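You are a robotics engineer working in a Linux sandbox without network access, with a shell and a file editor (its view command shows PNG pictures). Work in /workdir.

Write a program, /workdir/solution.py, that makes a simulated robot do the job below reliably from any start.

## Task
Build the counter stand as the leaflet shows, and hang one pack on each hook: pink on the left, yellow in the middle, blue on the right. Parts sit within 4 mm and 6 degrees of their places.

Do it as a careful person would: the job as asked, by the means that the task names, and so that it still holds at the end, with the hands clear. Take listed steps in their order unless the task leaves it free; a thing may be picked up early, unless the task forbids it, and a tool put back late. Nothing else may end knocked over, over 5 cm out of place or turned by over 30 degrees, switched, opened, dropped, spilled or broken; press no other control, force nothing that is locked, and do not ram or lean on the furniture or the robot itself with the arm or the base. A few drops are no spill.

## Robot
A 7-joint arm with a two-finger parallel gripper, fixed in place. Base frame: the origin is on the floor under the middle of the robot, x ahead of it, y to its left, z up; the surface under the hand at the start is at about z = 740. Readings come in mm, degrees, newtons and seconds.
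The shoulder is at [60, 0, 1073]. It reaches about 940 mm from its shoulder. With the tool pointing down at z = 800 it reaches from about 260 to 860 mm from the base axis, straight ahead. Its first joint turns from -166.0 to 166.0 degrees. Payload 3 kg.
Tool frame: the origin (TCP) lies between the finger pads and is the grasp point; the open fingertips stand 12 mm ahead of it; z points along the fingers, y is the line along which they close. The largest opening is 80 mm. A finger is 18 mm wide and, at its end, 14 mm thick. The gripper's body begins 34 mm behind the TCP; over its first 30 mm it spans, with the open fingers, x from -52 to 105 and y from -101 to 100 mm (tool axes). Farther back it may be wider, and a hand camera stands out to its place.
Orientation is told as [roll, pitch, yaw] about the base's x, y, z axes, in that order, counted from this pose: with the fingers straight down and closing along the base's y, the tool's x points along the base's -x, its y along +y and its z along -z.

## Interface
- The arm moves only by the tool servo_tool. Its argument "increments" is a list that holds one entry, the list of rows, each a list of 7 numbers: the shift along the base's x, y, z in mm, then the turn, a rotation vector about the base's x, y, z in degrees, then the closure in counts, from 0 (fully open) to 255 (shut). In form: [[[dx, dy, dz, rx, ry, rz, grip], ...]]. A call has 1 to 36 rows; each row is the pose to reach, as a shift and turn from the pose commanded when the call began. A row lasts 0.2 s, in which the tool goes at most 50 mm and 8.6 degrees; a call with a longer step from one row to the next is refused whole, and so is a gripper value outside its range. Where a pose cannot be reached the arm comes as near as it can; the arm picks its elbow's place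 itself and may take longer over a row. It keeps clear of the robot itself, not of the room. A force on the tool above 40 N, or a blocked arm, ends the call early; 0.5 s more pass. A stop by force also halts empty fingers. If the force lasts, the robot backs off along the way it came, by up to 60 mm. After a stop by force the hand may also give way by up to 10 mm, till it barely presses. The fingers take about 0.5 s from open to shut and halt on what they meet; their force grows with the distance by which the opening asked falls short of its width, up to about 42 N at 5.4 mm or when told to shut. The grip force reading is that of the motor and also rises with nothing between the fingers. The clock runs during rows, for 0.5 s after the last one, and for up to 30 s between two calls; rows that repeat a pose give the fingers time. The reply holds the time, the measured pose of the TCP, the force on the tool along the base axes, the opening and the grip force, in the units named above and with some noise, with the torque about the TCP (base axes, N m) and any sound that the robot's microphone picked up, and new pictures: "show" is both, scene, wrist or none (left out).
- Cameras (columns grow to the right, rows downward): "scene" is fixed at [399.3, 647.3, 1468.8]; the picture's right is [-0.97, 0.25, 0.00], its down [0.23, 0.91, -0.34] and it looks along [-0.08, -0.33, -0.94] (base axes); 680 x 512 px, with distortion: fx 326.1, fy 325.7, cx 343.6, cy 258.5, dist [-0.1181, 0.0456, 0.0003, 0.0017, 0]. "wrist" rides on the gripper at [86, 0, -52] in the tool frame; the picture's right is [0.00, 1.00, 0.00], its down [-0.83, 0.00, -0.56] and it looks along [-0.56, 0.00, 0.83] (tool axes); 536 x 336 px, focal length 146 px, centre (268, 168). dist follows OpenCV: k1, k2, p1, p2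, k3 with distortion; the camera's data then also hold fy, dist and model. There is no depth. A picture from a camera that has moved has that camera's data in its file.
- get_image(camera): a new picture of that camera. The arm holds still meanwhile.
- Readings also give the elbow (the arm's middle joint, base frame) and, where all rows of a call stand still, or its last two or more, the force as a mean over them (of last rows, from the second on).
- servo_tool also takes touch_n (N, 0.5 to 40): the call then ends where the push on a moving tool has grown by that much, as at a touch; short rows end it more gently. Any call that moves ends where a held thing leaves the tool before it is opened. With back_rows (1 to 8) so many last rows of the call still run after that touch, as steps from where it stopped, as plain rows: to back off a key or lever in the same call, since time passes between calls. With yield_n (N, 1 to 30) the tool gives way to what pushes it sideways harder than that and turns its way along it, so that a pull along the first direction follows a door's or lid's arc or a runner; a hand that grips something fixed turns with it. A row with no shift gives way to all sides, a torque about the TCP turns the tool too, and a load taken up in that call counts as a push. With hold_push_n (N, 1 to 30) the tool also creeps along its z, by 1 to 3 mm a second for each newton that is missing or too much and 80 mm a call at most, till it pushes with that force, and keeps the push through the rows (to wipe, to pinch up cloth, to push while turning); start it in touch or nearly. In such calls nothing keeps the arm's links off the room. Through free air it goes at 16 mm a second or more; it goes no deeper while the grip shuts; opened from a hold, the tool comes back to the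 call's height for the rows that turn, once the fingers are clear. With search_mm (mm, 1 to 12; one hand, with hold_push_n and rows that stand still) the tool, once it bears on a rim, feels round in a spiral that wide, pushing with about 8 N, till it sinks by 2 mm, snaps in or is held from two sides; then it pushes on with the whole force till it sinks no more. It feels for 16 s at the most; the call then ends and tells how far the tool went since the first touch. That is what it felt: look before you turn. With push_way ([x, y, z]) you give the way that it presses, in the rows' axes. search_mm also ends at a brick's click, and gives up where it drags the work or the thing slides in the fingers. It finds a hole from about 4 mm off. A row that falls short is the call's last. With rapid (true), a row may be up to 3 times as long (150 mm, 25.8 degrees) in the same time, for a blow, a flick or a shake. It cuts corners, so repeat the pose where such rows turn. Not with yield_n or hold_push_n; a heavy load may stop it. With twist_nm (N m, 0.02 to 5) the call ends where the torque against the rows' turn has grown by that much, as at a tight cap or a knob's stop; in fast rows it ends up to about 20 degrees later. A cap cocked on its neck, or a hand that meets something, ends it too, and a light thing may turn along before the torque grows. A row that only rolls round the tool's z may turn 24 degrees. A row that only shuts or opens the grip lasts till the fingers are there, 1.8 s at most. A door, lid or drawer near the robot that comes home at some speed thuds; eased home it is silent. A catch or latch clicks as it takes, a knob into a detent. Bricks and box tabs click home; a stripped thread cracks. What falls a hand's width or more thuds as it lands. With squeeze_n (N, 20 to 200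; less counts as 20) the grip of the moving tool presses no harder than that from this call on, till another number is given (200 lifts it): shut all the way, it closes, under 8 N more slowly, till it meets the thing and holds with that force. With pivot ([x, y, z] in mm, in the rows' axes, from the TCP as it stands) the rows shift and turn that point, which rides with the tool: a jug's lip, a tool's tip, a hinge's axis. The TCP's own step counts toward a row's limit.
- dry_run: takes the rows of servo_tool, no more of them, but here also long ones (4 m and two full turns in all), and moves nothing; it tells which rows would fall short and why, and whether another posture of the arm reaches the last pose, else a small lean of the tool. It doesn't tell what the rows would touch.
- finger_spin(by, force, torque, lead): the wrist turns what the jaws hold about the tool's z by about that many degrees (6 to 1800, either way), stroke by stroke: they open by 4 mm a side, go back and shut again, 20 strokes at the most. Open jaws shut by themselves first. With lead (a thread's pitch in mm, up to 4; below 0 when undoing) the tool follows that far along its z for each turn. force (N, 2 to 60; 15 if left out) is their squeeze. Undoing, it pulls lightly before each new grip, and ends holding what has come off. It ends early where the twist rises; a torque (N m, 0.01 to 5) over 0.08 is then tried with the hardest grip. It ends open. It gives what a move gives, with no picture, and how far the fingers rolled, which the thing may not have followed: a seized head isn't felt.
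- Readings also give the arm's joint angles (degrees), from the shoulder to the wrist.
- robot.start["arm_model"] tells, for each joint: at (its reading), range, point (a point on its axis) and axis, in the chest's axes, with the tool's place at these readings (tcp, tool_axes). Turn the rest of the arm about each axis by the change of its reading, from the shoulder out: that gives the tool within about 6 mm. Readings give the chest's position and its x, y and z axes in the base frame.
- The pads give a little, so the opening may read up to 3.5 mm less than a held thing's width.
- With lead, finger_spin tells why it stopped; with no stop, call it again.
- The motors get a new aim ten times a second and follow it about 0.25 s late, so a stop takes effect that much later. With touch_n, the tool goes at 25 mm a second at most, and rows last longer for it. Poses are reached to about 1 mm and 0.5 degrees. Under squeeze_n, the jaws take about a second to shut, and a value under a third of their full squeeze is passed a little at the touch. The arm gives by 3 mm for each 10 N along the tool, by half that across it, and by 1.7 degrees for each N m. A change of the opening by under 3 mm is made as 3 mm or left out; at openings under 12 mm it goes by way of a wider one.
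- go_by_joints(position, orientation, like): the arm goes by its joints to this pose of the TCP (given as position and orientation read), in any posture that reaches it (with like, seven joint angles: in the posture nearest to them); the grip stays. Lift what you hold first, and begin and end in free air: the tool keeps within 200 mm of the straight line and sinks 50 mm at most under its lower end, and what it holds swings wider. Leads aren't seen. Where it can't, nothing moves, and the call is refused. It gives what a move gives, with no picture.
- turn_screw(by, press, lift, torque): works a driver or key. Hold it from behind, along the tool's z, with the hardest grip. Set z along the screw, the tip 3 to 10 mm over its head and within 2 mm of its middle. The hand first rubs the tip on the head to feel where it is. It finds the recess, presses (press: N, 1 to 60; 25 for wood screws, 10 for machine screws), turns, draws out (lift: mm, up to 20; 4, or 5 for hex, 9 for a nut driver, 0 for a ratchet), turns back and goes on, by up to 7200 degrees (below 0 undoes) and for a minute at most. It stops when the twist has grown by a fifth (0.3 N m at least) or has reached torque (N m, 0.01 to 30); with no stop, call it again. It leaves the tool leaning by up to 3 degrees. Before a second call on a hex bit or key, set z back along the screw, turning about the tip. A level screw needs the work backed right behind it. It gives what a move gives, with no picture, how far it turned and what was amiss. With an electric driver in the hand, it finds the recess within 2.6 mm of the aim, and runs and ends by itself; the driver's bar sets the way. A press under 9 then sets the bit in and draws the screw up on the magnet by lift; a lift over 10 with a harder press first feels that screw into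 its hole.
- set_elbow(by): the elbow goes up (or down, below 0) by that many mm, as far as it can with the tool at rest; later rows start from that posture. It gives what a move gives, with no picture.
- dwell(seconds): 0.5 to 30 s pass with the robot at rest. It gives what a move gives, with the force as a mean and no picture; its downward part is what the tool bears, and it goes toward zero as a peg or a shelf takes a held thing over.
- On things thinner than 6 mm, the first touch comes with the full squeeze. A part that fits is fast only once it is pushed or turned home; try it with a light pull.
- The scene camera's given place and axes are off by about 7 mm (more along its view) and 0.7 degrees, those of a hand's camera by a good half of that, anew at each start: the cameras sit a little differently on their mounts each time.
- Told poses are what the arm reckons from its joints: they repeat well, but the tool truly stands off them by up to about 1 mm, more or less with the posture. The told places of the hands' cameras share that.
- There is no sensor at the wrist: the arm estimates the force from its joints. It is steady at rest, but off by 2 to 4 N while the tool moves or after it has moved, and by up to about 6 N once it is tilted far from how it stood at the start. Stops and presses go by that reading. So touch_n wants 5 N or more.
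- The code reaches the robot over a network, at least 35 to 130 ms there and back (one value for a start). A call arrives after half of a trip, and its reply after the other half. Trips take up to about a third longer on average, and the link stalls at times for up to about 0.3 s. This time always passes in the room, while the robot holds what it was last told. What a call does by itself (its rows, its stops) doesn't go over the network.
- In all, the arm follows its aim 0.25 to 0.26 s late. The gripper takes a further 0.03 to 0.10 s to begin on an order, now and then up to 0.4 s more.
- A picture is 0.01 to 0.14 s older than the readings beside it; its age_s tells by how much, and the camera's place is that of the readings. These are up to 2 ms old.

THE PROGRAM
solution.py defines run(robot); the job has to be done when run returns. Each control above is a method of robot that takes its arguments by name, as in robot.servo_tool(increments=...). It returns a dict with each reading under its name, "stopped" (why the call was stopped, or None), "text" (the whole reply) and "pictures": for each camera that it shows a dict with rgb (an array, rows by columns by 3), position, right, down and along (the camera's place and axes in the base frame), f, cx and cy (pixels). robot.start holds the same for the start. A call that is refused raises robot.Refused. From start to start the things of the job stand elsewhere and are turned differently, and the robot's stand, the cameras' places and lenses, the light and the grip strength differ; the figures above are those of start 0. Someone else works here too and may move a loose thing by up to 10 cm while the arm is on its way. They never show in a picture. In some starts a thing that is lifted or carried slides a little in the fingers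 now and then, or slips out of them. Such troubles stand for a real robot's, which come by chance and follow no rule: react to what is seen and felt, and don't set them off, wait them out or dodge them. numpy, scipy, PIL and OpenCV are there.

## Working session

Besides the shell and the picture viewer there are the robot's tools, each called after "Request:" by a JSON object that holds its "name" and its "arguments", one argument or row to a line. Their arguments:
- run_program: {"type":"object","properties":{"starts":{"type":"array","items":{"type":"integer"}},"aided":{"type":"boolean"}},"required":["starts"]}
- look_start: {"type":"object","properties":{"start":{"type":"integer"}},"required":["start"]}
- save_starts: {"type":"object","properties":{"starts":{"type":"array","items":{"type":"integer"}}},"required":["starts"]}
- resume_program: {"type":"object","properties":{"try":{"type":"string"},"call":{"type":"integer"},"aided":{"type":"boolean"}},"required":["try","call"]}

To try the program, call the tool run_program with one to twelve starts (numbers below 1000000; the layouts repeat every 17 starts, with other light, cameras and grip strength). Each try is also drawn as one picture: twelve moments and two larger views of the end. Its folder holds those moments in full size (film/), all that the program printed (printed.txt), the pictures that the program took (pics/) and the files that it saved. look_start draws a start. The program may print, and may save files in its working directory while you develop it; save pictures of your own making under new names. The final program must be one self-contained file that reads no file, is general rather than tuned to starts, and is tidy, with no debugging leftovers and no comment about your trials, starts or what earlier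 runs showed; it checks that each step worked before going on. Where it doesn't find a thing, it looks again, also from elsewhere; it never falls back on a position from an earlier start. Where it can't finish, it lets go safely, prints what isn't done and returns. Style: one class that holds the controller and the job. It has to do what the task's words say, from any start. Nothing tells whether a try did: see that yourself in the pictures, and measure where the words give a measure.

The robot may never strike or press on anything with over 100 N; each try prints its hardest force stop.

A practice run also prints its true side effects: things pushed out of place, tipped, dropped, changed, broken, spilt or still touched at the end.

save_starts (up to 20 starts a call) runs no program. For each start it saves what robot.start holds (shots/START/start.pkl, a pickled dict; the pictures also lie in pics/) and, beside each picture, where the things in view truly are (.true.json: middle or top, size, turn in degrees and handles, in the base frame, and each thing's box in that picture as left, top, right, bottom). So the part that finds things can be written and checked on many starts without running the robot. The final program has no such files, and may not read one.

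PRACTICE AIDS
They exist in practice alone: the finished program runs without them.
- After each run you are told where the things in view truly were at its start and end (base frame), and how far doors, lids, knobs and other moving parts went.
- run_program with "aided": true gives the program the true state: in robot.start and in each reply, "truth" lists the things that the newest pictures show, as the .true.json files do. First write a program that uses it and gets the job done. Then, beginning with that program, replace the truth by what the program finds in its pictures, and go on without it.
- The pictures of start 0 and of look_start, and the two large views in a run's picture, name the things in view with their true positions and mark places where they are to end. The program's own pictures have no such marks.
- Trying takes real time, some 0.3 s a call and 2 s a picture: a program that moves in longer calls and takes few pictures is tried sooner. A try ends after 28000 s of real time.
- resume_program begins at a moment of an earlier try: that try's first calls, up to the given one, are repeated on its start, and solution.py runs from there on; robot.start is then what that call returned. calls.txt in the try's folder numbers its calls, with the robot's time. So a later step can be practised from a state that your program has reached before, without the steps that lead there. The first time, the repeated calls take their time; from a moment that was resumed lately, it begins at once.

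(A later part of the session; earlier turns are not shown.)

```bash
cd /workdir/src; cat c_vision.py
```

```text
    # ------------------------------------------------------------------ pictures

    def _view(self, reply, camera="wrist"):
        """A picture with its camera's told pose in the robot's frame."""
        picture = reply["pictures"][camera]
        told = np.eye(4)
        axes = np.column_stack([picture[name] for name in ("right", "down", "along")])
        told[:3, :3] = Rotation.from_matrix(axes).as_matrix()
        told[:3, 3] = picture["position"]
        tool = self._tool_in_robot(self.reply)
        if camera == "wrist":
            self.mount = inv(tool) @ told if self.mount is None else self.mount
            told = tool @ self.mount
        view = Record(rgb=np.asarray(picture["rgb"]), told=told, on_hand=camera == "wrist", colours=None,
                      focal=np.array([picture["f"], picture.get("fy", picture["f"])]),
                      centre=np.array([picture["cx"], picture["cy"]]) - 0.5, dist=picture.get("dist"),
                      tool=tool, opening=self.reply["opening"])
        self._aim(view)
        return view

    def _aim(self, view):
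        """Sets a view's pose in the stand's frame and blanks what the hand covers in it."""
        view.pose = inv(self.frame) @ view.told @ (self.eye if view.on_hand else np.eye(4))
        view.blank = np.zeros(view.rgb.shape[:2], np.uint8)
        if view.on_hand:
            tool = inv(self.frame) @ view.tool
            for corners in hand_solids(view.opening)[:7]:
                self._paint(view.blank, view, transform(tool, corners))
            view.blank = cv2.dilate(view.blank, np.ones((self.hand_rim, self.hand_rim), np.uint8))

    @staticmethod
    def _project(view, points):
        """The pixels of points, and whether they fall into the picture."""
        local = (points - view.pose[:3, 3]) @ view.pose[:3, :3]
        flat = local[..., :2] / np.maximum(local[..., 2:], 1)
        seen = local[..., 2] > 12
        if view.dist is not None:
            k1, k2, p1, p2, k3 = view.dist
            x, y = flat[..., 0], flat[..., 1]
            r2 = x * x + y * y
            gain = 1 + r2 * (k1 + r2 * (k2 + r2 * k3))
            flat = np.stack([x * gain + 2 * p1 * x * y + p2 * (r2 + 2 * x * x),
                             y * gain + 2 * p2 * x * y + p1 * (r2 + 2 * y * y)], -1)
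            seen &= r2 < 3
        pixels = flat * view.focal + view.centre
        height, width = view.rgb.shape[:2]
        u, v = pixels[..., 0], pixels[..., 1]
        return pixels, seen & (u > 2) & (u < width - 3) & (v > 2) & (v < height - 3)

    def _paint(self, mask, view, corners, value=1):
        if ((corners - view.pose[:3, 3]) @ view.pose[:3, 2]).min() > 5:
            pixels = np.clip(self._project(view, corners)[0], -5000, 5000)
            cv2.fillConvexPoly(mask, cv2.convexHull(np.round(pixels).astype(np.int32)), value)

    def _shade(self, points, views):
        """The median colour in which the views show these points."""
        shades = []
        for view in views:
            pixels, seen = self._project(view, points)
            shades.extend(view.rgb[tuple(pixels[seen, ::-1].astype(int).T)])
        return (np.median(shades, 0) + 4).astype(np.float32)

    def _colours(self, view):
        """How much each pixel looks like each of the colours that matter."""
        if view.colours is None:
            smooth = cv2.GaussianBlur(view.rgb.astype(np.float32), (0, 0), 0.6)
            level = (smooth + 4) / (self.white if view.on_hand else np.ones(3, np.float32))
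            red, blue = np.log(level[..., 0] / level[..., 1]), np.log(level[..., 2] / level[..., 1])
            light = level.max(2) / np.percentile(level.max(2)[view.blank == 0], 80)
            tint = np.hypot(red, 0.7 * blue)
            table = ramp(np.hypot(red - self.table_tint[0], blue - self.table_tint[2]) / norm(self.table_tint), 0.6, 0.35)
            view.colours = {
                "table": table,
                "bright": ramp(level.min(2), 0, np.percentile(level.min(2), 99)) * ramp(tint, 0.6, 0.15),
                "white": ramp(tint, 0.26, 0.15) * ramp(light, 0.5, 0.8) * (1 - table),
                "dark": ramp(tint * ramp(light, -0.1, 0.35), 0.3, 0.18) * ramp(light, 0.68, 0.45),
                "orange": ramp(red, 0.34, 0.5) * ramp(blue, -0.05, -0.2),
                "purple": ramp(red, 0.05, 0.18) * ramp(blue - red, 0, 0.15),
                "yellow": ramp(-blue - 1.5 * np.maximum(red, 0), 0.2, 0.5),
                "pink": ramp(red, 0.08, 0.22) * ramp(blue, -0.12, 0) * ramp(red - blue, 0, 0.1),
                "blue": ramp(blue, 0.08, 0.17) * ramp(red, -0.04, -0.13) * ramp(light, 0.3, 0.45) * (1 - table),
            }
        return view.colours

    def _others(self, thing=None):
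        """The things whose places are known, but for one."""
        return [other for other in self.things if other.sure and other is not thing]

    def _depths(self, view, things):
        """How far from the camera each pixel shows one of these things."""
        depths = np.full(view.blank.shape, np.inf)
        for thing in things:
            for (shade, corners), planes in zip(thing.shape.solids, thing.shape.planes @ inv(thing.pose) @ view.pose):
                mask, front = np.zeros_like(view.blank), planes[planes[:, 3] > 0]
                self._paint(mask, view, transform(thing.pose, corners))
                if shade != "clear" and len(front) and mask.any():
                    pixels = cv2.findNonZero(mask)[:, 0]
                    slopes = (pixels - view.centre) / view.focal @ front[:, :2].T + front[:, 2]
                    spots = pixels[:, 1], pixels[:, 0]
                    depths[spots] = np.minimum(depths[spots], (front[:, 3] / np.maximum(-slopes, 1e-3)).max(1))
        return depths

    def _layers(self, views, others):
        """For each view the depth of known things, and the colours less what these and the hand account for."""
        layers = []
        for view in views:
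            layers.append({"depth": self._depths(view, others) + 3})
            for colour in self._colours(view):
                known = np.zeros_like(view.blank)
                for thing in others:
                    for shade, corners in thing.shape.solids:
                        if shade == colour or (thing.name, colour) == ("leaflet", "dark"):
                            self._paint(known, view, transform(thing.pose, corners))
                blank = view.blank | cv2.dilate(known, np.ones((3, 3), np.uint8))
                layers[-1][colour] = np.where(blank, -1, self._colours(view)[colour])
        return layers

    def _share(self, colour, points, views, layers):
        """The mean of a colour over groups of points and the views that show them, near ones first."""
        total, count = 0, 0.08 * points.shape[-2]
        for view, layer in zip(views, layers):
            pixels, seen = self._project(view, points)
            pixels = np.where(seen[..., None], pixels + 0.5, 0).astype(int)
            spots = pixels[..., 1], pixels[..., 0]
            behind = (points - view.pose[:3, 3]) @ view.pose[:3, 2] > layer["depth"][spots]
            values = np.where(behind, -1, layer[colour][spots])
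            nearness = (2.5 * view.focal[0] / norm(points[..., :1, :] - view.pose[:3, 3], axis=-1)) ** 2 * seen
            total = total + (nearness * np.maximum(values, 0)).sum(-1)
            count = count + (nearness * np.where(values < 0, 0.4, 1)).sum(-1)
        return total / count

    def _support(self, kind, poses, views, layers):
        """How well the colours bear out a thing at each of these poses, up to about 1."""
        scores = []
        for batch in np.array_split(poses, 1 + len(poses) // 5000):
            sunk = -(batch[:, 2, :3] @ kind.shape.corners.T).min(1) - batch[:, 2, 3]
            scores.append(sum(weight * self._share(colour, transform(batch, points), views, layers)
                              for colour, points, weight in kind.marks) - np.maximum(sunk - 2, 0) / 40)
        return np.concatenate(scores)

    def _climb(self, kind, start, pivot, spread, views, layers):
        """Improves a pose by its colours, with random steps in the frame of a pivot."""
        mean, spread = np.zeros(6), np.array(spread, float)
        scale = spread + 1e-6
        for _ in range(7):
            steps = mean + spread * self.random.standard_normal((200, 6))
            scores = self._support(kind, pivot @ from_twist(steps) @ inv(pivot) @ start, views, layers)
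            best = steps[np.argsort(0.002 * ((steps / scale) ** 2).sum(1) - scores)[:25]]
            mean, spread = best.mean(0), 0.7 * best.std(0) + 0.3 * spread
        return pivot @ from_twist(mean) @ inv(pivot) @ start

    def _contrast(self, thing, views, layers):
        """How much more of its colours lie inside a thing's outline than around it, up to 1."""
        colours = thing.shape.colours
        sums = np.zeros((len(colours), 2, 2))
        for view, layer in zip(views, layers):
            labels, behind = np.zeros_like(view.blank), self._depths(view, [thing]) > layer["depth"]
            for shade, corners in thing.shape.solids:
                self._paint(labels, view, transform(thing.pose, corners), (*colours, "clear").index(shade) + 1)
            for k, colour in enumerate(colours):
                inside = (labels == k + 1).astype(np.uint8)
                wide, close = (cv2.dilate(inside, np.ones((size, size), np.uint8)) for size in (9, 3))
                shown = np.where(behind & (inside > 0), -1, layer[colour])
                for side, region in enumerate((inside > 0, (wide > close) & (labels <= len(colours)))):
                    values = shown[region]
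                    sums[k, side] += values[values > 0].sum(), (values >= 0).sum() + 0.3 * (values < 0).sum()
        means = sums[..., 0] / (sums[..., 1] + 10)
        return float(np.mean(means[:, 0] - means[:, 1]))

    def _standing_seeds(self, kind, views, layers, area):
        """Poses in which a thing may stand ready within an area."""
        key = transform(kind.rest, np.array([kind.key], float))[0]
        spots = lattice(*(np.arange(low, high, kind.cell) for low, high in area), key[2])
        shares = self._share(kind.marks[0][0], spots[:, None], views, layers)
        spots, shares = spots[shares > 0.2], shares[shares > 0.2]
        ring = 8 * kind.cell * lattice(SIDES, SIDES, 0)
        order = np.argsort(0.7 * self._share(kind.marks[0][0], spots[:, None] + ring, views, layers) - shares)
        turns = np.array([pose(rz=yaw) @ pose(*-key) @ kind.rest for yaw in range(0, 360, 6)])
        return (shifts(spots[order[:6000 // len(views)]])[:, None] @ turns).reshape(-1, 4, 4)

    def _cloud(self, colour, reach, views, layers):
        """Points within reach of a support that show a colour from all sides, in small patches as in large ones."""
        points = []
        for view, layer in zip(views, layers):
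            patches = (layer[colour] > 0.5).astype(np.float32)
            odds = (patches / (cv2.blur(patches, (31, 31)) + 0.05)).ravel().astype(float) + 1e-9
            rows, columns = np.unravel_index(self.random.choice(odds.size, 12000, p=odds / odds.sum()), patches.shape)
            rays = np.c_[(np.c_[columns, rows] - view.centre) / view.focal, np.ones(len(rows))] @ view.pose[:3, :3].T
            drops = view.pose[2, 3] - 320 * self.random.random(len(rays)) ** 3
            points.append(view.pose[:3, 3] + rays * (drops / np.maximum(-rays[:, 2], 0.01))[:, None])
        points = np.concatenate(points)
        points = points[((points[:, :2] > TABLE[:, 0]) & (points[:, :2] < TABLE[:, 1])).all(1)]
        props = cKDTree(np.vstack([transform(thing.pose, thing.shape.points[::4]) for thing in self._others()]))
        points = np.vstack([points[np.minimum(points[:, 2] - 20, props.query(points)[0]) < reach], np.zeros(3)])
        shares = self._share(colour, points[:, None], views, layers)
        witnesses = sum(self._project(view, points)[1] for view in views)
        odds = np.where(witnesses > 1, shares ** 5, 0) + 1e-12
        return points[self.random.choice(len(points), 1200, p=odds / odds.sum())]

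    def _fallen_seeds(self, kind, views, layers):
        """Poses of any tilt that bring pairs of a thing's marks onto pairs of points of their colour."""
        seeds = []
        for colour in kind.shape.colours:
            marks = np.vstack([points for shade, points, weight in kind.marks if shade == colour and weight > 0])
            cloud = self._cloud(colour, 0.8 * kind.shape.size.max(), views, layers)
            own, seen = (points[self.random.integers(len(points), size=(2, 600000))] for points in (marks, cloud))
            spans = norm(own[0] - own[1], axis=1), norm(seen[0] - seen[1], axis=1)
            pairs = np.flatnonzero((np.abs(spans[0] - spans[1]) < 3) & (spans[0] > kind.shape.size.max() / 4))[:12000]
            ups = QUARTER_TURNS[self.random.integers(24, size=len(pairs)), :3, 2]
            ups = ups + self.random.standard_normal(ups.shape) * self.random.choice((0.02, 0.5), (len(ups), 1))
            seeds.append(from_lines(*seen[:, pairs], (1e-6, 0, 1)) @ inv(from_lines(*own[:, pairs], ups)))
        return np.concatenate(seeds)

    def _hover(self, thing):
        """How far a thing is from all that could bear it."""
        points = transform(thing.pose, thing.shape.points)
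        heights = (points[:, 2] - CLUTTER * (on_map(self.room, points) == 0))[on_map(self.margin, points) > 0]
        gaps = [cKDTree(transform(other.pose, other.shape.points)).query(points)[0].min() for other in self._others()]
        return min([np.inf, *heights, *gaps])

    def _weigh(self, name, start, spread, views, layers):
        """A thing that is fitted to the edges from a pose, with its score; none is scored where one is known."""
        thing = new_thing(name, start, views)
        self._fit(thing, views, middle_of(thing), np.add(spread, 0.3))
        if all(overlap(thing, other) < 0.7 for other in self._others() if other.name == name):
            support = self._support(thing.kind, thing.pose[None], views, layers)[0]
            thing.score = (support + self._match(thing, views) + 2 * self._contrast(thing, views, layers)) / 4
            thing.score -= 0.2 * ramp(self._hover(thing), 6, 16)
        return thing

    def _refine(self, name, seeds, count, spread, views, layers):
        """Things fitted from the best supported of the seeds that differ."""
        kind, guesses = KINDS[name], []
        if not len(seeds):
            return guesses
        scores = self._support(kind, seeds, views, layers)
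        pivots = seeds @ shifts(kind.shape.middle)
        while len(guesses) < count and scores.max() > 0.15:
            best = scores.argmax()
            found = self._climb(kind, seeds[best], pivots[best], spread, views, layers)
            thing = self._weigh(name, found, spread, views, layers)
            if thing.score:
                guesses.append(thing)
            likeness = (seeds[:, :3, :3] * seeds[best, :3, :3]).sum(1)
            if kind.two_faced:
                likeness[:, :2] = np.abs(likeness[:, :2])
            scores[(likeness.sum(1) > 2.7) & (norm(pivots - pivots[best], axis=(1, 2)) < 5 * kind.cell)] = -1
            scores -= 0.01
        return guesses

    @staticmethod
    def _best_apart(guesses):
        """The guesses in the order of their scores, less those that overlap a better one."""
        found = []
        for thing in sorted(guesses, key=lambda guess: -guess.score):
            if all(overlap(thing, other) < 0.25 for other in found):
                found.append(thing)
        return found

    def _find_standing(self, name, views, area, count=1):
        """The likeliest things of a kind that stand ready and are not known yet."""
        layers = self._layers(views, self._others())
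        seeds = self._standing_seeds(KINDS[name], views, layers, area)
        spread = SPREADS.get(name, (3, 3, 1, 0, 0, 4))
        return self._best_apart(self._refine(name, seeds, 3 * count + 2, spread, views, layers))[:count]

    def _find_fallen(self, name, views, guess, likely):
        """The likeliest things of a kind that are not known yet; they may lie in any way, but some poses are likely."""
        if len(views) < 2:
            return []
        kind = KINDS[name]
        layers = self._layers(views, self._others())
        levers = np.sqrt((kind.shape.size ** 2).sum() - kind.shape.size ** 2) / 2
        spread = np.r_[5, 5, 5, np.minimum(np.degrees(7 / levers), 14)]
        guesses = [self._weigh(name, start, spread / 3, views, layers) for start in likely]
        for thing in guesses:
            thing.score *= 1.2
        guesses.append(self._weigh(name, guess, spread / 3, views, layers))
        guesses += self._refine(name, guess[None], 1, spread / 3, views, layers)
        guesses += self._refine(name, self._fallen_seeds(kind, views, layers), 8, spread, views, layers)
        for best in self._best_apart(guesses)[:1]:
            guesses += self._refine(name, turned(best, QUARTER_TURNS), 8, spread, views, layers)
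        for thing in self._best_apart(guesses)[:2] if kind.shape.size.max() > 200 else ():
            guesses.append(self._weigh(name, levelled(thing), spread / 6, views, layers))
            guesses[-1].score += 0.03
        guesses = self._best_apart(guesses)
        for thing in guesses:
            if name in BLANKS:
                self._tell_top_by_blanks(thing, views, layers)
            elif name == "bar":
                self._tell_top_by_edges(thing, views)
        return guesses

    def _tell_top_by_edges(self, thing, views):
        """Turns a part's pose upside down if its edges show better that way."""
        both = [new_thing(thing.name, start) for start in (thing.pose, turned(thing, pose(rx=180)))]
        for guess in both:
            self._fit(guess, views, middle_of(guess), (1, 1, 1, 0.5, 2, 0.5))
        thing.pose = max(both, key=lambda guess: self._match(guess, views)).pose

    def _tell_top_by_blanks(self, thing, views, layers):
        """Turns a card's pose upside down if its blanks show better that way."""
        colour, shares = thing.shape.colours[0], np.zeros(2)
        both = np.array([thing.pose, turned(thing, pose(rx=180))])
        for view, layer in zip(views, layers):
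            eye = (inv(middle_of(thing)) @ view.pose)[:3, 3]
            light = view.rgb.max(2) * np.maximum(layer[colour], 0)
            plain = ramp(light / (cv2.dilate(light, np.ones((7, 7), np.uint8)) + 1), 0.5, 0.95)
            layer = {**layer, colour: np.where(layer[colour] < 0, -1, plain)}
            points = transform(both, BLANKS[thing.name] + (np.copysign(1.5, eye[0]), 0, 0))
            shares += (eye[0] / norm(eye)) ** 2 * self._share(colour, points, [view], [layer])
        thing.pose = both[shares.argmin()]

    # ------------------------------------------------------------------ edges

    def _outline(self, thing, view):
        """Those of a thing's edge points that a view shows, and the edges' normals in the picture."""
        points = transform(thing.pose, thing.shape.points)
        pixels, seen = self._project(view, points)
        ahead = self._project(view, points + 0.5 * thing.shape.ways @ thing.pose[:3, :3].T)[0] - pixels
        index = np.flatnonzero(seen & (norm(ahead, axis=1) > 0.08))
        if thing is not self.held:
            index = index[view.blank[pixels[index, 1].astype(int), pixels[index, 0].astype(int)] == 0]
        for body in (thing, *([self.hand] if thing is self.held else self._others(thing))):
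            index = index[~hidden(points[index], view.pose[:3, 3], body)]
        normals = ahead[index, ::-1] * (-1, 1) / norm(ahead[index], axis=1, keepdims=True)
        return index, pixels[index], normals

    @staticmethod
    def _edges(view, pixels, normals, reach):
        """How far along each normal the nearest clear edge lies, and how strong it is."""
        offsets = np.arange(-reach - 1.5, reach + 1.51, 0.5)
        image, profile = view.rgb.astype(np.float32), 0
        for side in (-1, 0, 1):
            line = pixels[:, None] + offsets[:, None] * normals[:, None] + side * normals[:, None, ::-1] * (-1, 1)
            profile = profile + cv2.remap(image, line.astype(np.float32), None, cv2.INTER_CUBIC,
                                          borderMode=cv2.BORDER_REPLICATE) / 3
        slope = norm(profile[:, 2:] - profile[:, :-2], axis=2)
        before, at, after, offsets = slope[:, :-2], slope[:, 1:-1], slope[:, 2:], offsets[2:-2]
        merit = ((at >= before) & (at > after) & (at > 4)) * np.sqrt(at) * np.exp(-(offsets / reach) ** 2)
        peak = np.arange(len(merit)), merit.argmax(1)
        before, at, after = before[peak], at[peak], after[peak]
        fine = np.clip(0.5 * (before - after) / (before - 2 * at + after - 1e-9), -1, 1)
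        return offsets[peak[1]] + 0.5 * fine, at * (merit[peak] > 0)

    def _match(self, thing, views):
        """The share of a thing's edges that the views show in its colours; a half if it is out of sight."""
        hits = {colour: [0.5] * 6 for colour in thing.shape.colours}
        for view in views:
            index, pixels, normals = self._outline(thing, view)
            if len(index):
                offsets, strengths = self._edges(view, pixels, normals, 1.5)
                spots = tuple(np.round(pixels[:, ::-1]).astype(int).T)
                for colour in hits:
                    own = cv2.dilate(self._colours(view)[colour], np.ones((5, 5), np.uint8))[spots]
                    hits[colour].extend((own * (np.abs(offsets) < 0.9) * (strengths > 0))[thing.shape.shades[index] == colour])
        return np.mean([np.mean(values) for values in hits.values()])

    def _agreement(self, thing, view, way):
        """How clearly a view shows those of a thing's edges that tell how far it lies along a way."""
        index, pixels, normals = self._outline(thing, view)
        if not len(index):
            return 0
        flow = self._project(view, transform(thing.pose, thing.shape.points[index]) + way)[0] - pixels
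        weights = np.minimum(np.abs((flow * normals).sum(1)), 1.5)
        weights[thing.shape.shades[index] == "clear"] *= 0.3
        offsets, strengths = self._edges(view, pixels, normals, 2.5)
        return np.average(np.minimum(strengths / 60, 1) * np.exp(-(offsets / 1.3) ** 2), weights=weights + 1e-9)

    def _fit(self, thing, views, pivot, spread, reaches=(3, 2, 1.5, 1.5), calibrate=False):
        """Moves a thing's pose onto the edges in the views.

        The spread says how far the thing may be off in the pivot's frame.  To calibrate is to
        correct the place of the hand's camera along with it.
        """
        start, eye, state = inv(pivot) @ thing.pose, self.eye, np.zeros(12)
        stiffness = np.r_[spread, [8, 8, 8, 1, 1, 1] if calibrate else np.full(6, 1e-3)] ** -2.0
        for reach in reaches:
            rows, misses, weights = [], [], []
            for view in views:
                index, pixels, normals = self._outline(thing, view)
                if not len(index):
                    continue
                offsets, strengths = self._edges(view, pixels, normals, reach)
                points = transform(thing.pose, thing.shape.points[index])
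                local = transform(inv(view.pose), points)
                pull = normals * view.focal / local[:, 2:]
                pull = np.c_[pull, -(pull * local[:, :2]).sum(1) / local[:, 2]]
                push = pull @ view.pose[:3, :3].T @ pivot[:3, :3]
                lever = transform(inv(pivot), points) - state[:3]
                rows.append(np.c_[push, np.radians(np.cross(lever, push)), -pull, -np.radians(np.cross(local, pull))])
                misses.append(offsets)
                weights.append(np.minimum(strengths / 25, 1))
            if not rows:
                return
            rows, misses, weights = map(np.concatenate, (rows, misses, weights))
            step = np.zeros(12)
            for _ in range(8):
                trust = weights / (1 + (4 * (misses - rows @ step) / reach) ** 2)
                step = np.linalg.solve(rows.T @ (rows * trust[:, None]) + np.diag(stiffness),
                                       rows.T @ (trust * misses) - stiffness * state)
            state += step
            thing.pose = pivot @ from_twist(state[:6]) @ start
            if calibrate:
                self.eye = eye @ from_twist(state[6:])
                for view in views:
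                    self._aim(view)
```

```bash
cd /workdir/src; cat d_motion.py
```

```text
    # ------------------------------------------------------------------ the arm's model

    def _chain(self, joints):
        """For rows of joint angles: the tool's pose, and each joint's point and axis."""
        arm = self.arm
        turns = Rotation.from_rotvec(((joints - arm.zero)[..., None] * arm.axes).reshape(-1, 3), degrees=True)
        links = np.tile(np.eye(4), (len(joints), 8, 1, 1))
        links[:, 0] = inv(self.frame)
        links[:, 1:, :3, :3] = turns.as_matrix().reshape(-1, 7, 3, 3)
        links[:, 1:, :3, 3] = arm.points - (links[:, 1:, :3, :3] @ arm.points[..., None])[..., 0]
        for i in range(1, 8):
            links[:, i] = links[:, i - 1] @ links[:, i]
        points, axes = ((links[:, :7, :3, :3] @ rows[..., None])[..., 0] for rows in (arm.points, arm.axes))
        return links[:, 7] @ arm.tool, points + links[:, :7, :3, 3], axes

    def _follow(self, paths, joints, free=np.ones(7)):
        """The joints, the arm's balls and its ease (below 0 it fails) as the tool follows each of many paths."""
        tool, points, axes = self._chain(joints)
        record = []
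        for targets in paths.swapaxes(0, 1):
            error = difference(tool, targets) * np.repeat([0.001, np.pi / 180], 3)
            effect = np.concatenate([np.cross(axes, tool[:, None, :3, 3] - points) / 1000, axes], 2) * free[:, None]
            step = effect @ np.linalg.solve(effect.swapaxes(1, 2) @ effect + 1e-5 * np.eye(6), error[..., None])
            joints = joints + np.clip(np.degrees(step[..., 0]), -25, 25)
            tool, points, axes = self._chain(joints)
            wrist, along = points[:, None, 4], tool[:, None, :3, 2]
            outwards = np.cross(along, axes[:, None, 5])
            balls = [wrist + FOREARM[:, :1] * axes[:, None, 5] + FOREARM[:, 1:2] * axes[:, None, 4],
                     wrist + WRIST[:, :1] * outwards + WRIST[:, 1:2] * along]
            ease = np.minimum(joints - self.arm.low, self.arm.high - joints) * EASE_PER_DEGREE
            ease = np.minimum(ease.min(1), 25 - 5 * norm(tool[:, :3, 3] - targets[:, :3, 3], axis=1))
            record.append((joints, np.concatenate(balls, 1), ease))
        return [np.stack(column, 1) for column in zip(*record)]

    def _posture(self, tools):
        """The joints that give these poses of the tool with the elbow at its highest."""
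        places = self.frame @ tools @ DOWN
        joints = np.tile(self.arm.zero * (0, 1, 0, 1, 0, 1, 0), (len(tools), 1))
        joints[:, 0] = np.degrees(np.arctan2(places[:, 1, 3], places[:, 0, 3] - self.arm.points[0, 0]))
        joints[:, 6] = joints[:, 0] - heading(places)
        starts = self._chain(joints)[0]
        legs = difference(starts, tools)
        paths = np.array([moved(start, np.outer(np.minimum(np.arange(1, 15) / 12, 1), leg))
                          for start, leg in zip(starts, legs)])
        joints = self._follow(paths, joints, np.array([1, 1, 0, 1, 1, 1, 1]))[0][:, -1]
        middle = (self.arm.low[6] + self.arm.high[6]) / 2
        joints[:, 6] = (joints[:, 6] - middle + 180) % 360 + middle - 180
        return joints

    def _clearance(self, paths, joints, openings, floor, without=None, load=None):
        """The gap that the hand, the arm and a load keep to all else at each step of each path.

        The fingers are to stay above the floor; the rest keeps above the holders' plates as well.
        """
        count = max(map(len, paths))
        paths = np.array([path[np.minimum(np.arange(count), len(path) - 1)] for path in paths])
        _, balls, ease = self._follow(paths, np.broadcast_to(joints, (len(paths), 7)))
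        mounts = shifts(hand_solids(np.broadcast_to(openings, len(paths))).mean(2))
        halves = HAND_HALVES
        if load:
            mounts = np.concatenate([mounts, np.tile(self.grip @ shifts(load.shape.centres), (len(paths), 1, 1, 1))], 1)
            halves = np.vstack([halves, load.shape.halves + 6])
        boxes = (paths[:, :, None] @ mounts[:, None]).reshape(-1, len(halves), 4, 4)
        centres = np.concatenate([boxes[..., :3, 3], balls.reshape(len(boxes), -1, 3)], 1)
        radii = np.r_[norm(halves, axis=1), FOREARM[:, 2] + 4, WRIST[:, 2] + 2]
        depths = np.tile(radii, (len(boxes), 1))
        depths[:, :len(halves)] = (np.abs(boxes[..., 2, :3]) * halves).sum(2)
        floors = np.full(len(radii), max(floor, PLATES))
        floors[np.flatnonzero(HAND_SIDES)] = floor
        gaps = np.minimum(centres[..., 2] - depths - floors, ROOMY)
        fixtures = [Record(shape=body, pose=inv(self.frame) @ shifts(point))
                    for body, point in ((TRUNK, self.arm.points[1]), (SCENE_CAMERA, self.scene_camera))]
        for body in fixtures + [thing for thing in self.things if thing is not self.held and thing is not without]:
            local = transform(inv(body.pose), centres)
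            step, part = np.nonzero(point_gaps(local - body.shape.middle, body.shape.size / 2) - radii < gaps)
            offsets = local[step, part, None] - body.shape.centres
            near = point_gaps(offsets, body.shape.halves) - radii[part, None]
            pair, solid = np.nonzero((near < ROOMY) & (part < len(halves))[:, None])
            axes = body.pose[:3, :3].T @ boxes[step[pair], part[pair], :3, :3]
            near[pair, solid] = box_gaps(offsets[pair, solid], axes, halves[part[pair]], body.shape.halves[solid])
            gaps[step, part] = np.minimum(gaps[step, part], near.min(1))
        return np.minimum(gaps.min(1).reshape(ease.shape), ease)

    def _turns(self, goal):
        """The tool's poses as the joints go evenly to a goal; a tool that turns like that keeps them in range."""
        start, end = np.array(self.reply["joint angles"]), self._posture(goal[None])[0]
        between = np.linspace(start, end, 2 + int(np.abs(end - start)[4:].max() / 40))[1:]
        return np.array([self.tool, *self._chain(between)[0][:-1], goal])

    @staticmethod
    def _routes(turns):
        """Ways through free air, the shortest first, as (length, knots); a knot is a point and a share of the turns."""
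        (ax, ay, az), (bx, by, bz) = turns[[0, -1], :3, 3]
        angle = norm(difference(turns[:-1], turns[1:])[:, 3:], axis=1).sum()
        routes = []
        heights = [max(az, bz) + rise for rise in (0, 35, 70, 120, 180, 240, 300, 360)]
        lanes = [(ax, bx), (-115, -115), (-165, -165), (-220, -220)]
        for height, (near, far), plumb, shares in itertools.product(
                heights[:2] + [height for height in heights[2:] if height < 480], lanes, (500, 70, 10),
                [(0, 1), (1, 1), (0, 0)]):
            if height - min(az, bz) > plumb or plumb == 500:
                knots = np.array([(ax, ay, az, 0), (ax, ay, min(height, az + plumb), 0), (near, ay, height, shares[0]),
                                  (far, by, height, shares[1]), (bx, by, min(height, bz + plumb), 1), (bx, by, bz, 1)])
                routes.append((norm(np.diff(knots * (1, 1, 1, angle), axis=0), axis=1).sum(), knots))
        return sorted(routes, key=lambda route: route[0])

    @staticmethod
    def _corners(knots, turns):
        """The poses of a route."""
        corners = [turns[0]]
        for a, b in zip(knots, knots[1:]):
            for *point, share in np.linspace(a, b, len(turns) if b[3] > a[3] else 2)[1:]:
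                corners.append(turns[round(share * (len(turns) - 1))].copy())
                corners[-1][:3, 3] = point
        return corners

    def _route_gaps(self, paths):
        opening = max(self.opening, self.reply["opening"])
        return self._clearance(paths, self.reply["joint angles"], opening, CLUTTER, load=self.held)

    def _plan(self, goal):
        """The poses of a short and roomy route that is tight, if at all, only at its ends; or None.

        A load is carried low, away from the edge, and over bare table rather than over other things.
        """
        turns = self._turns(goal)
        routes, best, least = self._routes(turns), None, np.inf
        while routes and routes[0][0] < least:
            batch, routes = routes[:24], routes[24:]
            corners = [self._corners(knots, turns) for _, knots in batch]
            paths = [interpolate(poses, 20, 7) for poses in corners]
            for (length, _), poses, path, gap in zip(batch, corners, paths, self._route_gaps(paths)):
                gap = gap[:len(path)]
                needed = np.minimum(np.maximum.accumulate(gap), np.maximum.accumulate(gap[::-1])[::-1])
                cost = length + 3 * ((ROOMY - gap) ** 2).sum()
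                if self.held:
                    spots = (path @ self.grip @ shifts(self.held.shape.middle))[:, :3, 3]
                    risks = 0.5 + ramp(on_map(self.room, spots), 50, 10) + 3 * ramp(spots[:, 0] - TABLE[0, 0], 110, 40)
                    cost += norm(np.diff(spots, axis=0), axis=1) @ (risks * spots[:, 2])[1:] / 160
                if (gap > np.minimum(needed, 6) - 2).all() and gap[-1] > -25 and cost < least:
                    best, least = poses[1:], cost
        return best

    def _way_out(self):
        """The poses of the roomiest way out: back the way the tool came, or to one side and then up."""
        tool, sides = self.tool, range(-120, 121, 40)
        ways = [[pose(x, y, z) @ tool, pose(x, y, max(430 - tool[2, 3], z)) @ tool]
                for x, y, z in lattice(sides, sides, (0, 40))]
        if self.ways_in:
            ways.append(self.ways_in.pop()[::-1])
        paths = [interpolate([tool, *way], 20, 7) for way in ways]
        costs = [len(path) + (cramp(gap[:len(path)]) ** 2).sum() for path, gap in zip(paths, self._route_gaps(paths))]
        return ways[np.argmin(costs)]

    # ------------------------------------------------------------------ moving

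    @staticmethod
    def _tool_in_robot(reply):
        return pose(*reply["position"], *reply["orientation"]) @ DOWN

    @property
    def tool(self):
        return inv(self.frame) @ self._tool_in_robot(self.reply)

    def _servo(self, poses, **options):
        """Sends one call's rows, and keeps track of what is held."""
        steps = difference(self._tool_in_robot(self.reply), self.frame @ poses)
        closure = round(255 * (1 - self.opening / 80))
        self.reply = self.robot.servo_tool(increments=[[[*step, closure] for step in steps.tolist()]], **options)
        if self.held:
            self.held.pose = self.tool @ self.grip
            if self.reply["opening"] < 0.36 * self.held_width or "left the tool" in (self.reply["stopped"] or ""):
                lost, self.held = self.held, None
                lost.pose[2, 3] -= transform(lost.pose, lost.shape.corners)[:, 2].min()
                lost.sure = False
                raise RuntimeError(f"the {lost.name} slipped out of the fingers")

    def _run(self, corners, stride, **options):
        """Moves the tool through poses, and tells whether it came to the last one unhindered."""
        rows = interpolate([self.tool, *corners], stride, 7.5, pause=True)
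        rows = np.concatenate([rows[1:], rows[-1:]])
        while len(rows):
            too_far = norm(difference(self.tool, rows[:36])[:, 3:], axis=1) > 165
            count = too_far.argmax() if too_far.any() else len(too_far)
            self._servo(rows[:count], **options)
            if self.reply["stopped"] or norm(self.tool[:3, 3] - rows[count - 1, :3, 3]) > 5:
                return False
            rows = rows[count:]
        return True

    def _feel(self, goal, stride=5):
        """Moves slowly, stops at a touch, and tells whether the tool got there or nearly."""
        return self._run([goal], stride, touch_n=8) or norm(self.tool[:3, 3] - goal[:3, 3]) < 2.5

    def _set_opening(self, opening, **options):
        self.opening = opening
        self._servo(np.array([self.tool] * 3), **options)

    def _raise_elbow(self):
        elbow = self._chain(self._posture(self.tool[None]))[1][0, 3]
        if norm(transform(self.frame, elbow[None]) - self.reply["elbow"]) > 35:
            self.reply = self.robot.set_elbow(by=100)

    def _go(self, corners, **options):
        """Moves through free air, and tells whether the arm could reach every pose."""
        reached = self._run(corners, 30 if self.held else 42, **options)
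        if self.reply["stopped"]:
            raise RuntimeError("the arm was stopped on its way")
        self._raise_elbow()
        return reached

    def _withdraw(self, goal):
        """Goes to a pose high before the stand, or at least out of a tight spot."""
        if corners := self._plan(goal):
            self.ways_in = []
            self._go(corners)
        else:
            self._go(self._way_out(), touch_n=12)

    def _untwist(self):
        """Brings the shoulder's joints back to their plain posture, high over all things."""
        self._withdraw(ALOFT)
        place, joints = self.frame @ ALOFT @ DOWN, self.reply["joint angles"]
        angles = Rotation.from_matrix(place[:3, :3]).as_euler("xyz", degrees=True)
        stages = np.linspace(joints, self._posture(ALOFT[None])[0], 2 + int(abs(joints[2]) / 50))
        for stage in stages[1:] if self.tool[2, 3] > HOME[2, 3] else ():
            self.reply = self.robot.go_by_joints(position=place[:3, 3].tolist(), orientation=angles.tolist(),
                                                 like=stage.tolist())

    def _travel(self, goal):
        """Goes to a pose, if need be by way of a point high before the stand; tells whether there is a free way."""
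        for _ in range(3):
            if abs(self.reply["joint angles"][2]) > TWISTED and not self.held:
                self._attempt(self._untwist)
            if corners := self._plan(goal):
                self.ways_in.append([self.tool, *corners])
                if self._go(corners):
                    return True
            if norm(difference(self.tool, HOME)) < 5:
                break
            self._withdraw(HOME)
        return False
```

```bash
cd /workdir/src; sed -n 1,330p e_job.py
```

```text
    # ------------------------------------------------------------------ looking

    def _photo(self, camera="wrist"):
        return self._view(self.robot.get_image(camera=camera), camera)

    def _roomy(self, goals):
        """Whether the hand can stand freely at each of these poses."""
        opening = max(self.opening, self.reply["opening"])
        return self._clearance(goals[:, None], self._posture(goals), opening, CLUTTER)[:, 0] > 12

    def _look_from(self, goals):
        """Takes a picture from each of the poses that the hand can get to."""
        return [self._photo() for goal in goals[self._roomy(goals)] if self._travel(goal)]

    def _overview(self):
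        return self._look_from(OVERVIEW if self.tool[1, 3] < 0 else OVERVIEW[::-1])

    def _look_at(self, point, distance, count):
        """Takes pictures of a point from well spread sides, from farther off where there is no room."""
        pitches, yaws, scales = lattice((-20, 0, 20), range(0, 360, 30), (1, 1.3, 1.7)).T
        turns = stations(*((*point, pitch, yaw) for pitch, yaw in zip(pitches, yaws)))
        goals = turns @ shifts(-self.mount[:3, 3] - np.outer(scales * distance, SIGHT))
        sights, eyes = goals[:, :3, :3] @ SIGHT, (goals @ self.mount)[:, :3, 3]
        covered = [any(hidden(np.array([point]) - 15 * sight, eye, other)[0] for other in self._others())
                   for sight, eye in zip(sights, eyes)]
        wrists = self._posture(goals)[:, 6]
        merits = np.where(self._roomy(goals), -scales - covered - np.abs(wrists) / 1000, -np.inf)
        chosen, novelty = [], np.ones(len(goals))
        for _ in range(count):
            chosen.append((merits + novelty + 0.1 * sights[:, 2]).argmax())
            novelty = np.minimum(novelty, norm(sights - sights[chosen[-1]], axis=1))
            merits[chosen[-1]] = -np.inf
        views = self._look_from(goals[sorted(chosen, key=lambda k: wrists[k] * -self.reply["joint angles"][6])])
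        among_packs = CHANNEL_X < point[0] < CRADLE_X and abs(point[1]) < POST_Y and 50 < point[2] < SLOT_FLOOR
        return views + self._look_from(FRONT_VIEWS) if among_packs else views

    def _rebase(self, base, views):
        """Makes the base's measured pose the origin of the stand's frame."""
        self.frame, base.pose = self.frame @ base.pose, np.eye(4)
        for view in views:
            self._aim(view)
            view.colours = None

    def _find_base(self):
        """Finds the base, calibrates the hand's camera on it, and gives the pictures taken for that."""
        self.frame, self.eye, self.hand_rim, self.things = pose(z=TABLE_HEIGHT), np.eye(4), 31, []
        if self.mishap:
            self._run([pose(rz=-np.copysign(25, self.tool[1, 3])) @ self.tool], 30)
        self.things = self._find_standing("base", [self._photo("scene"), self._photo()], ((150, 950), (-800, 800)))
        if not self.things or self.things[0].score < 0.3:
            raise RuntimeError("the base was not found")
        base, kind, spread = self.things[0], KINDS["base"], (10, 10, 1, 0.005, 0.005, 2)
        base.pose = pose(*base.pose[:2, 3], rz=heading(base.pose))
        self._rebase(base, [])
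        views = self._overview()
        if len(views) < 2:
            raise RuntimeError("the base is out of reach")
        white = self._shade(kind.marks[0][1], views)
        table = self._shade(BASE_RIM, views) / white
        self.white, self.table_tint = white / white[1], np.log(table / table[1])
        base.pose = self._climb(kind, base.pose, base.pose, (12, 12, 0, 0, 0, 2), views, self._layers(views, []))
        self._fit(base, views, base.pose, spread, (4, 3, 3, 2, 1.5, 1.5), calibrate=True)
        self.hand_rim = 7
        self._rebase(base, views)
        if self._match(base, views) < 0.3:
            raise RuntimeError("the base was not found")
        views += self._look_from(BASE_VIEWS)
        self._fit(base, views, base.pose, spread, (4, 3, 2, 1.5, 1.5, 1), calibrate=True)
        self._rebase(base, views)
        return views

    def _survey(self):
        """Finds the base, the parts that stand ready, and where the table is bare."""
        views = self._find_base() + self._look_from(STOCK_VIEWS)
        for name, count in COUNTS.items():
            while count:
                found = [thing for thing in self._find_standing(name, views, TABLE, count) if thing.score > FAIR_SCORE]
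                if not found:
                    break
                count -= len(found)
                self.things += found
                for thing in found:
                    thing.sure = max(thing.score, self._match(thing, views) - 0.1) > 0.47 or name not in HANDLING
        self.things += [new_thing("holder", thing.pose, body=HOLDERS[thing.name])
                        for thing in self._others() if thing.name in HOLDERS]
        cells = lattice(*(np.arange(low, high, MAP_CELL) for low, high in TABLE), 0)[:, None]
        shares = np.max([self._share("table", cells, [view], self._layers([view], [])) for view in views], 0)
        self._map_table(shares.reshape(self.room.shape) > 0.5)
        self._list_missing()
        self.mishap = None

    def _map_table(self, bare):
        """Notes for each spot how far the table is bare all round it, and how far off its edge is."""
        bare = np.pad(bare[1:-1, 1:-1].astype(np.uint8), 1)
        if bare.any():
            top = cv2.fillConvexPoly(bare.copy(), cv2.convexHull(cv2.findNonZero(bare)), 1)
            self.room, self.margin = (MAP_CELL * cv2.distanceTransform(area, cv2.DIST_L2, 3) for area in (bare, top))

    def _list_missing(self):
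        """Notes the parts that are still to be found."""
        for name in HANDLING:
            for _ in range(COUNTS[name] - sum(thing.name == name for thing in self.things)):
                self.things.append(new_thing(name, pose(*SEARCH_SPOTS[0], -POST_LENGTH)))
                self.things[-1].sure = False

    def _open(self):
        """The places, in their order, that are empty and could bear a part."""
        return (place for place in self.places if not place.thing and all(support.thing for support in place.supports))

    def _doubt(self, thing):
        """Marks a part as one that has to be found anew."""
        thing.sure = False
        for place in self.places:
            if place.thing is thing:
                place.thing = None

    def _measure(self, thing, views, spread, pivot=None, earlier=()):
        """Measures a part anew, doubts it if the views don't show it there, and tells whether they do."""
        before = thing.pose
        self._fit(thing, [*earlier, *views], middle_of(thing) if pivot is None else pivot, spread, (5, 3, 2, 1.5, 1.5))
        thing.views = [*earlier, *views]
        if self._match(thing, views) < LEAST_MATCH:
            thing.pose = before
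            self._doubt(thing)
        return thing.sure

    def _sightings(self, thing):
        """Seeks a part where it was last and then all over the table; yields what a close look finds."""
        last, tried = middle_of(thing)[:3, 3], []
        likely = [thing.origin, *(self._goal(place) for place in self._open() if place.name == thing.name)]
        spots = [(*spot, thing.shape.middle[2]) for spot in (last[:2], *SEARCH_SPOTS)]
        for spot in [last] * int(last[2] > spots[0][2] + 40) + spots:
            views = self._look_at(spot, 300 + thing.shape.size[2] / 4, 3)
            guesses = self._find_fallen(thing.name, views, thing.pose, likely)[:2]
            while guesses:
                guess = guesses.pop(0)
                middle = middle_of(guess)[:3, 3]
                if guess.score < 0.25 or any(norm(middle - point) < 20 for point in tried):
                    continue
                tried.append(middle)
                thing.pose = guess.pose
                views = self._look_at(middle, 150 + thing.shape.size.max() / 6, 4)
                for found in self._find_fallen(thing.name, views, guess.pose, likely)[:1]:
                    if norm(middle_of(found)[:3, 3] - middle) < 35:
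                        yield found
                    elif found.score > FAIR_SCORE:
                        guesses.insert(0, found)

    def _locate(self, thing):
        """Replaces a doubted part by its first clear sighting, or else by the best one if that is fair."""
        best = None
        for found in self._sightings(thing):
            best = found if not best or found.score > best.score else best
            if best.score > CLEAR_SCORE:
                break
        self.things = [other for other in self.things if other is not thing]
        if best and best.score > FAIR_SCORE:
            best.astray = True
            self.things.append(best)

    def _take_stock(self):
        """Finds the parts in doubt, checks all others after a mishap, and sees which places are filled."""
        for thing in [thing for thing in self.things if not thing.sure]:
            self._locate(thing)
        if self.mishap:
            views = self._overview() + self._look_from(FRONT_VIEWS)
            for thing in self._others():
                if thing.name in HANDLING and self._match(thing, views) < LEAST_MATCH:
                    self._doubt(thing)
            self.mishap = None
            return self._take_stock()
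        for place in self._open():
            place.thing = next((thing for thing in self._loose(place.name) if self._sits(thing, place)), None)

    # ------------------------------------------------------------------ choosing a move

    def _loose(self, name=None):
        """The known parts, of one kind or of all, that are not in a place."""
        return [thing for thing in self._others() if thing.name in HANDLING and name in (None, thing.name)
                and not any(place.thing is thing for place in self.places)]

    def _efforts(self, thing, at, entry, grasps, roll=0):
        """What each grasp costs on a part at a pose (endless where there is no room), and the wrist's angle."""
        tools = at @ grasps.pose @ pose(rx=roll)
        costs, wrists = np.full(len(tools), np.inf), np.zeros(len(tools))
        able = (tools[:, 2, 2] < LEVEL) & (grasps.sink * roll == 0) & (grasps.firm | (at[2, 3] < CRADLE_FLOORS[0]))
        if able.any():
            steps = interpolate([*around(at, entry), at], 26, 7) @ inv(at)
            paths = np.concatenate([steps @ tools[able, None],
                                    tools[able, None] @ interpolate([np.eye(4), BACK], 26, 7)[1:]], 1)
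            joints = self._posture(paths[:, 0])
            gaps = self._clearance(paths, joints, opening_for(thing, grasps.width[able], roll), 0, thing).min(1)
            costs[able], wrists[able] = np.where(gaps > -1, cramp(gaps), np.inf), joints[:, 6]
        bare = on_map(self.room, fingertips(tools, grasps.width)) > 0
        uneven = (bare[:, 0] != bare[:, 1]) & (grasps.sink > 0) & (tools[:, 2, 3] < CLUTTER)
        return costs + 14 * uneven, wrists

    def _can_shift(self, thing, start, shift):
        """Whether a part runs into nothing as it is shifted from a pose."""
        gaps = separation(thing, shifts(np.linspace((0, 0, 0), shift, 14)) @ start, self._others(thing))
        return gaps.min() > gaps[0] - 3.5

    def _takes(self, thing, grasps, wrists=0):
        """The ways to take a part as it lies, one for each grasp that has room."""
        if not self._can_shift(thing, thing.pose, LIFT[:3, 3]):
            return []
        ways = list(itertools.product(HANDLING[thing.name].rolls, (0, 180) if thing.kind.two_faced else (0,)))
        costs = []
        for roll, flip in ways:
            at = thing.pose @ pose(rz=flip)
            efforts, angles = self._efforts(thing, at, [LIFT], grasps, roll)
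            tools = at @ grasps.pose @ pose(rx=roll)
            for tool, width in self.snags:
                tips = norm(fingertips(tools, grasps.width)[:, None] - fingertips(tool, width)[:, None], axis=3)
                offs = np.c_[tips.min(2) / 26, (tools - tool)[:, :3, 2] * 2]
                efforts += 14 * np.exp(-(offs ** 2).sum(1))
            costs.append(efforts + grasps.cost + abs(roll) / 2.5 + np.abs(angles - wrists) / 200)
        return [Record(thing=thing, index=k, grasp=grasps[k], strain=cost, cost=cost, roll=ways[way][0],
                       flip=ways[way][1], stop=None, shift=None, frees=None)
                for k, (cost, way) in enumerate(zip(np.min(costs, 0), np.argmin(costs, 0))) if cost < np.inf]

    def _direct_move(self, thing, goal, usual=False):
        """The best move that brings a part straight into its place, or None."""
        grasps = HANDLING[thing.name].usual if usual else grasps_for(thing)
        efforts, wrists = self._efforts(thing, goal, HANDLING[thing.name].entry[:-1], grasps)
        able = efforts < np.inf
        moves = self._takes(thing, grasps[able], wrists[able]) if able.any() else []
        for move in moves:
            move.cost += efforts[able][move.index]
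        return min(moves, key=lambda move: move.cost, default=None)

    def _stops(self, thing, rests, avoid=None):
        """Poses in which a part can be set down on bare table or on an upright, with their costs."""
        spots = lattice(*(np.arange(low, high, 30) for low, high in TABLE), 0)
        taken = cKDTree(np.vstack([transform(other.pose, other.shape.points) for other in self._others(thing)]))
        stops = [(post.thing.pose @ pose(z=POST_LENGTH) @ perch, 6)
                 for post in self.places[:2] if post.thing for perch in HANDLING[thing.name].perches]
        for rest in spun(rests):
            poses = shifts(spots) @ rest
            points = transform(poses, thing.shape.points[::4])
            room = np.minimum(on_map(self.room, points), taken.query(points, distance_upper_bound=50)[0]).min(1)
            if avoid is not None:
                room = np.minimum(room, cKDTree(avoid).query(points)[0].min(1) - 110)
            costs = norm(spots[:, :2] - PARKING, axis=1) / 60 + np.maximum(50 - room, 0) / 10
            stops += [(poses[k], costs[k]) for k in np.argsort(costs + 1000 * (room < 20))[:2] if room[k] >= 20]
        others = [other for other in self._others(thing) if other.name != "upright" or other.astray]
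        return [(stop, cost) for stop, cost in stops
                if not any(overlap(Record(shape=thing.shape, pose=stop), other) for other in others)]

    def _stopover_move(self, thing, goal=None, avoid=None):
        """The best move that sets a part down so that it can go on to a goal, or just aside; or None."""
        way, grasps, best = HANDLING[thing.name], grasps_for(thing), None
        moves = sorted(self._takes(thing, grasps), key=lambda move: move.cost)[:60]
        if goal is None:
            onward, dead_end = np.where(way.grasps.pose[:, 2, 2] < -0.6, 60, np.inf), 200
            onward[:len(way.usual)] = 0
        else:
            onward, dead_end = self._efforts(thing, goal, way.entry[:-1], way.grasps)[0], np.inf
        onward += way.grasps.cost
        rests = [*way.rests, grounded(thing)] if thing.astray else way.rests
        for stop, cost in self._stops(thing, rests, avoid) if moves else ():
            costs = self._efforts(thing, stop, SET_DOWN[:-1], grasps[[move.index for move in moves]])[0]
            costs += [move.cost + cost for move in moves]
            if costs.min() < (best.cost if best else np.inf):
                later = np.argsort(onward + 1000 * ((stop @ way.grasps.pose)[:, 2, 2] > LEVEL))[:80]
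                costs += min(*self._efforts(thing, stop, [LIFT], way.grasps[later])[0] + onward[later], dead_end)
            if costs.min() < (best.cost if best else np.inf):
                best = Record(**{**vars(moves[costs.argmin()]), "cost": costs.min(), "stop": stop})
        return best

    def _clearing_move(self, thing, goal):
        """The move that sets aside a loose neighbour which keeps a part from its goal, or None."""
        points = np.vstack([transform(at, thing.shape.points) for at in (thing.pose, goal)])
        neighbours = [other for other in self._loose() if other is not thing and other.pose[2, 3] < POST_LENGTH]
        neighbours.sort(key=lambda other: cKDTree(points).query(transform(other.pose, other.shape.points))[0].min())
        things = self.things
        for count in range(1, min(len(neighbours), 4) + 1):
            self.things = [other for other in things if all(other is not gone for gone in neighbours[:count])]
            freed = self._direct_move(thing, goal) or self._stopover_move(thing, goal)
            self.things = things
            for neighbour in neighbours[count - 1::-1] if freed else ():
                if move := self._stopover_move(neighbour, avoid=points):
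                    move.frees = thing
                    return move
        return None

    def _drag_costs(self, thing, tools, shift):
        """What it costs to drag a part with the tool from each of these poses, and to draw the tool back."""
        slide = shifts(np.linspace((0, 0, 0), shift, 2 + int(norm(shift) / 20)))
        back = interpolate([np.eye(4), BACK], 26, 7)
        paths = np.concatenate([slide @ tools[:, None], slide[-1] @ tools[:, None] @ back], 1)
        gaps = self._clearance(paths, self._posture(tools), 0, -6, thing).min(1)
        return np.where(gaps > -1, cramp(gaps), np.inf)

    def _touches(self, spots, count, without=None):
        """The best poses in which the shut fingertips come down to any of these spots, with their costs."""
        tools = (shifts(spots)[:, None] @ PRESSES).reshape(-1, 4, 4)
        paths = tools[:, None] @ interpolate([BACK, np.eye(4)], 26, 7)
        gaps = self._clearance(paths, self._posture(paths[:, 0]), 0, -6, without).min(1)
        costs = np.where(gaps > 0, cramp(gaps) / 2 + 8 * (1 + tools[:, 2, 2]), np.inf)
        best = np.argsort(costs + 5 * self.random.random(len(costs)))[:min(count, np.isfinite(costs).sum())]
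        return tools[best], costs[best]

    def _drag_starts(self, thing):
        """Yields each way to drag a part with the tool's poses for it: from behind the part, or pressing on it."""
        points, centre = (transform(thing.pose, own) for own in (thing.shape.points, thing.shape.balance[None]))
        low, centre = max(points[:, 2].min(), 0), centre[0]
        bulky = centre[2] - low > 3.5
        tops = np.array([top_over(thing, spot) for spot in HANDLING[thing.name].spots])
        presses, efforts = self._touches(tops, 16, thing)
        efforts += norm(presses[:, :2, 3] - centre[:2], axis=1) / 40 + 14 * bulky
        for way in DRAG_WAYS:
            yield way, presses, efforts, None
            if bulky:
                in_line = np.abs(np.cross(points - centre, way)[:, 2]) < 15
                rear = ((points[in_line] - centre) @ way).min()
                for height in {low + 3.5, max(low + 3.5, centre[2] - 5)}:
                    spots = np.r_[centre[:2], height] + np.outer(rear - np.array((14, 21)), way)
                    yield way, *self._touches(spots, 8), 7

    def _drag_move(self, thing):
        """The best move that drags a part to where it is easier to take, or None."""
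        grasps, middle, moves, ends = grasps_for(thing), middle_of(thing)[:3, 3], [], {}
        points = transform(thing.pose, thing.shape.points)
        for (way, tools, efforts, run_up), length in itertools.product(self._drag_starts(thing), DRAG_LENGTHS):
            shift = way * length
            margin = on_map(self.margin, middle + shift)
            if not len(tools) or margin < 55 or not self._can_shift(thing, thing.pose, shift):
                continue
```

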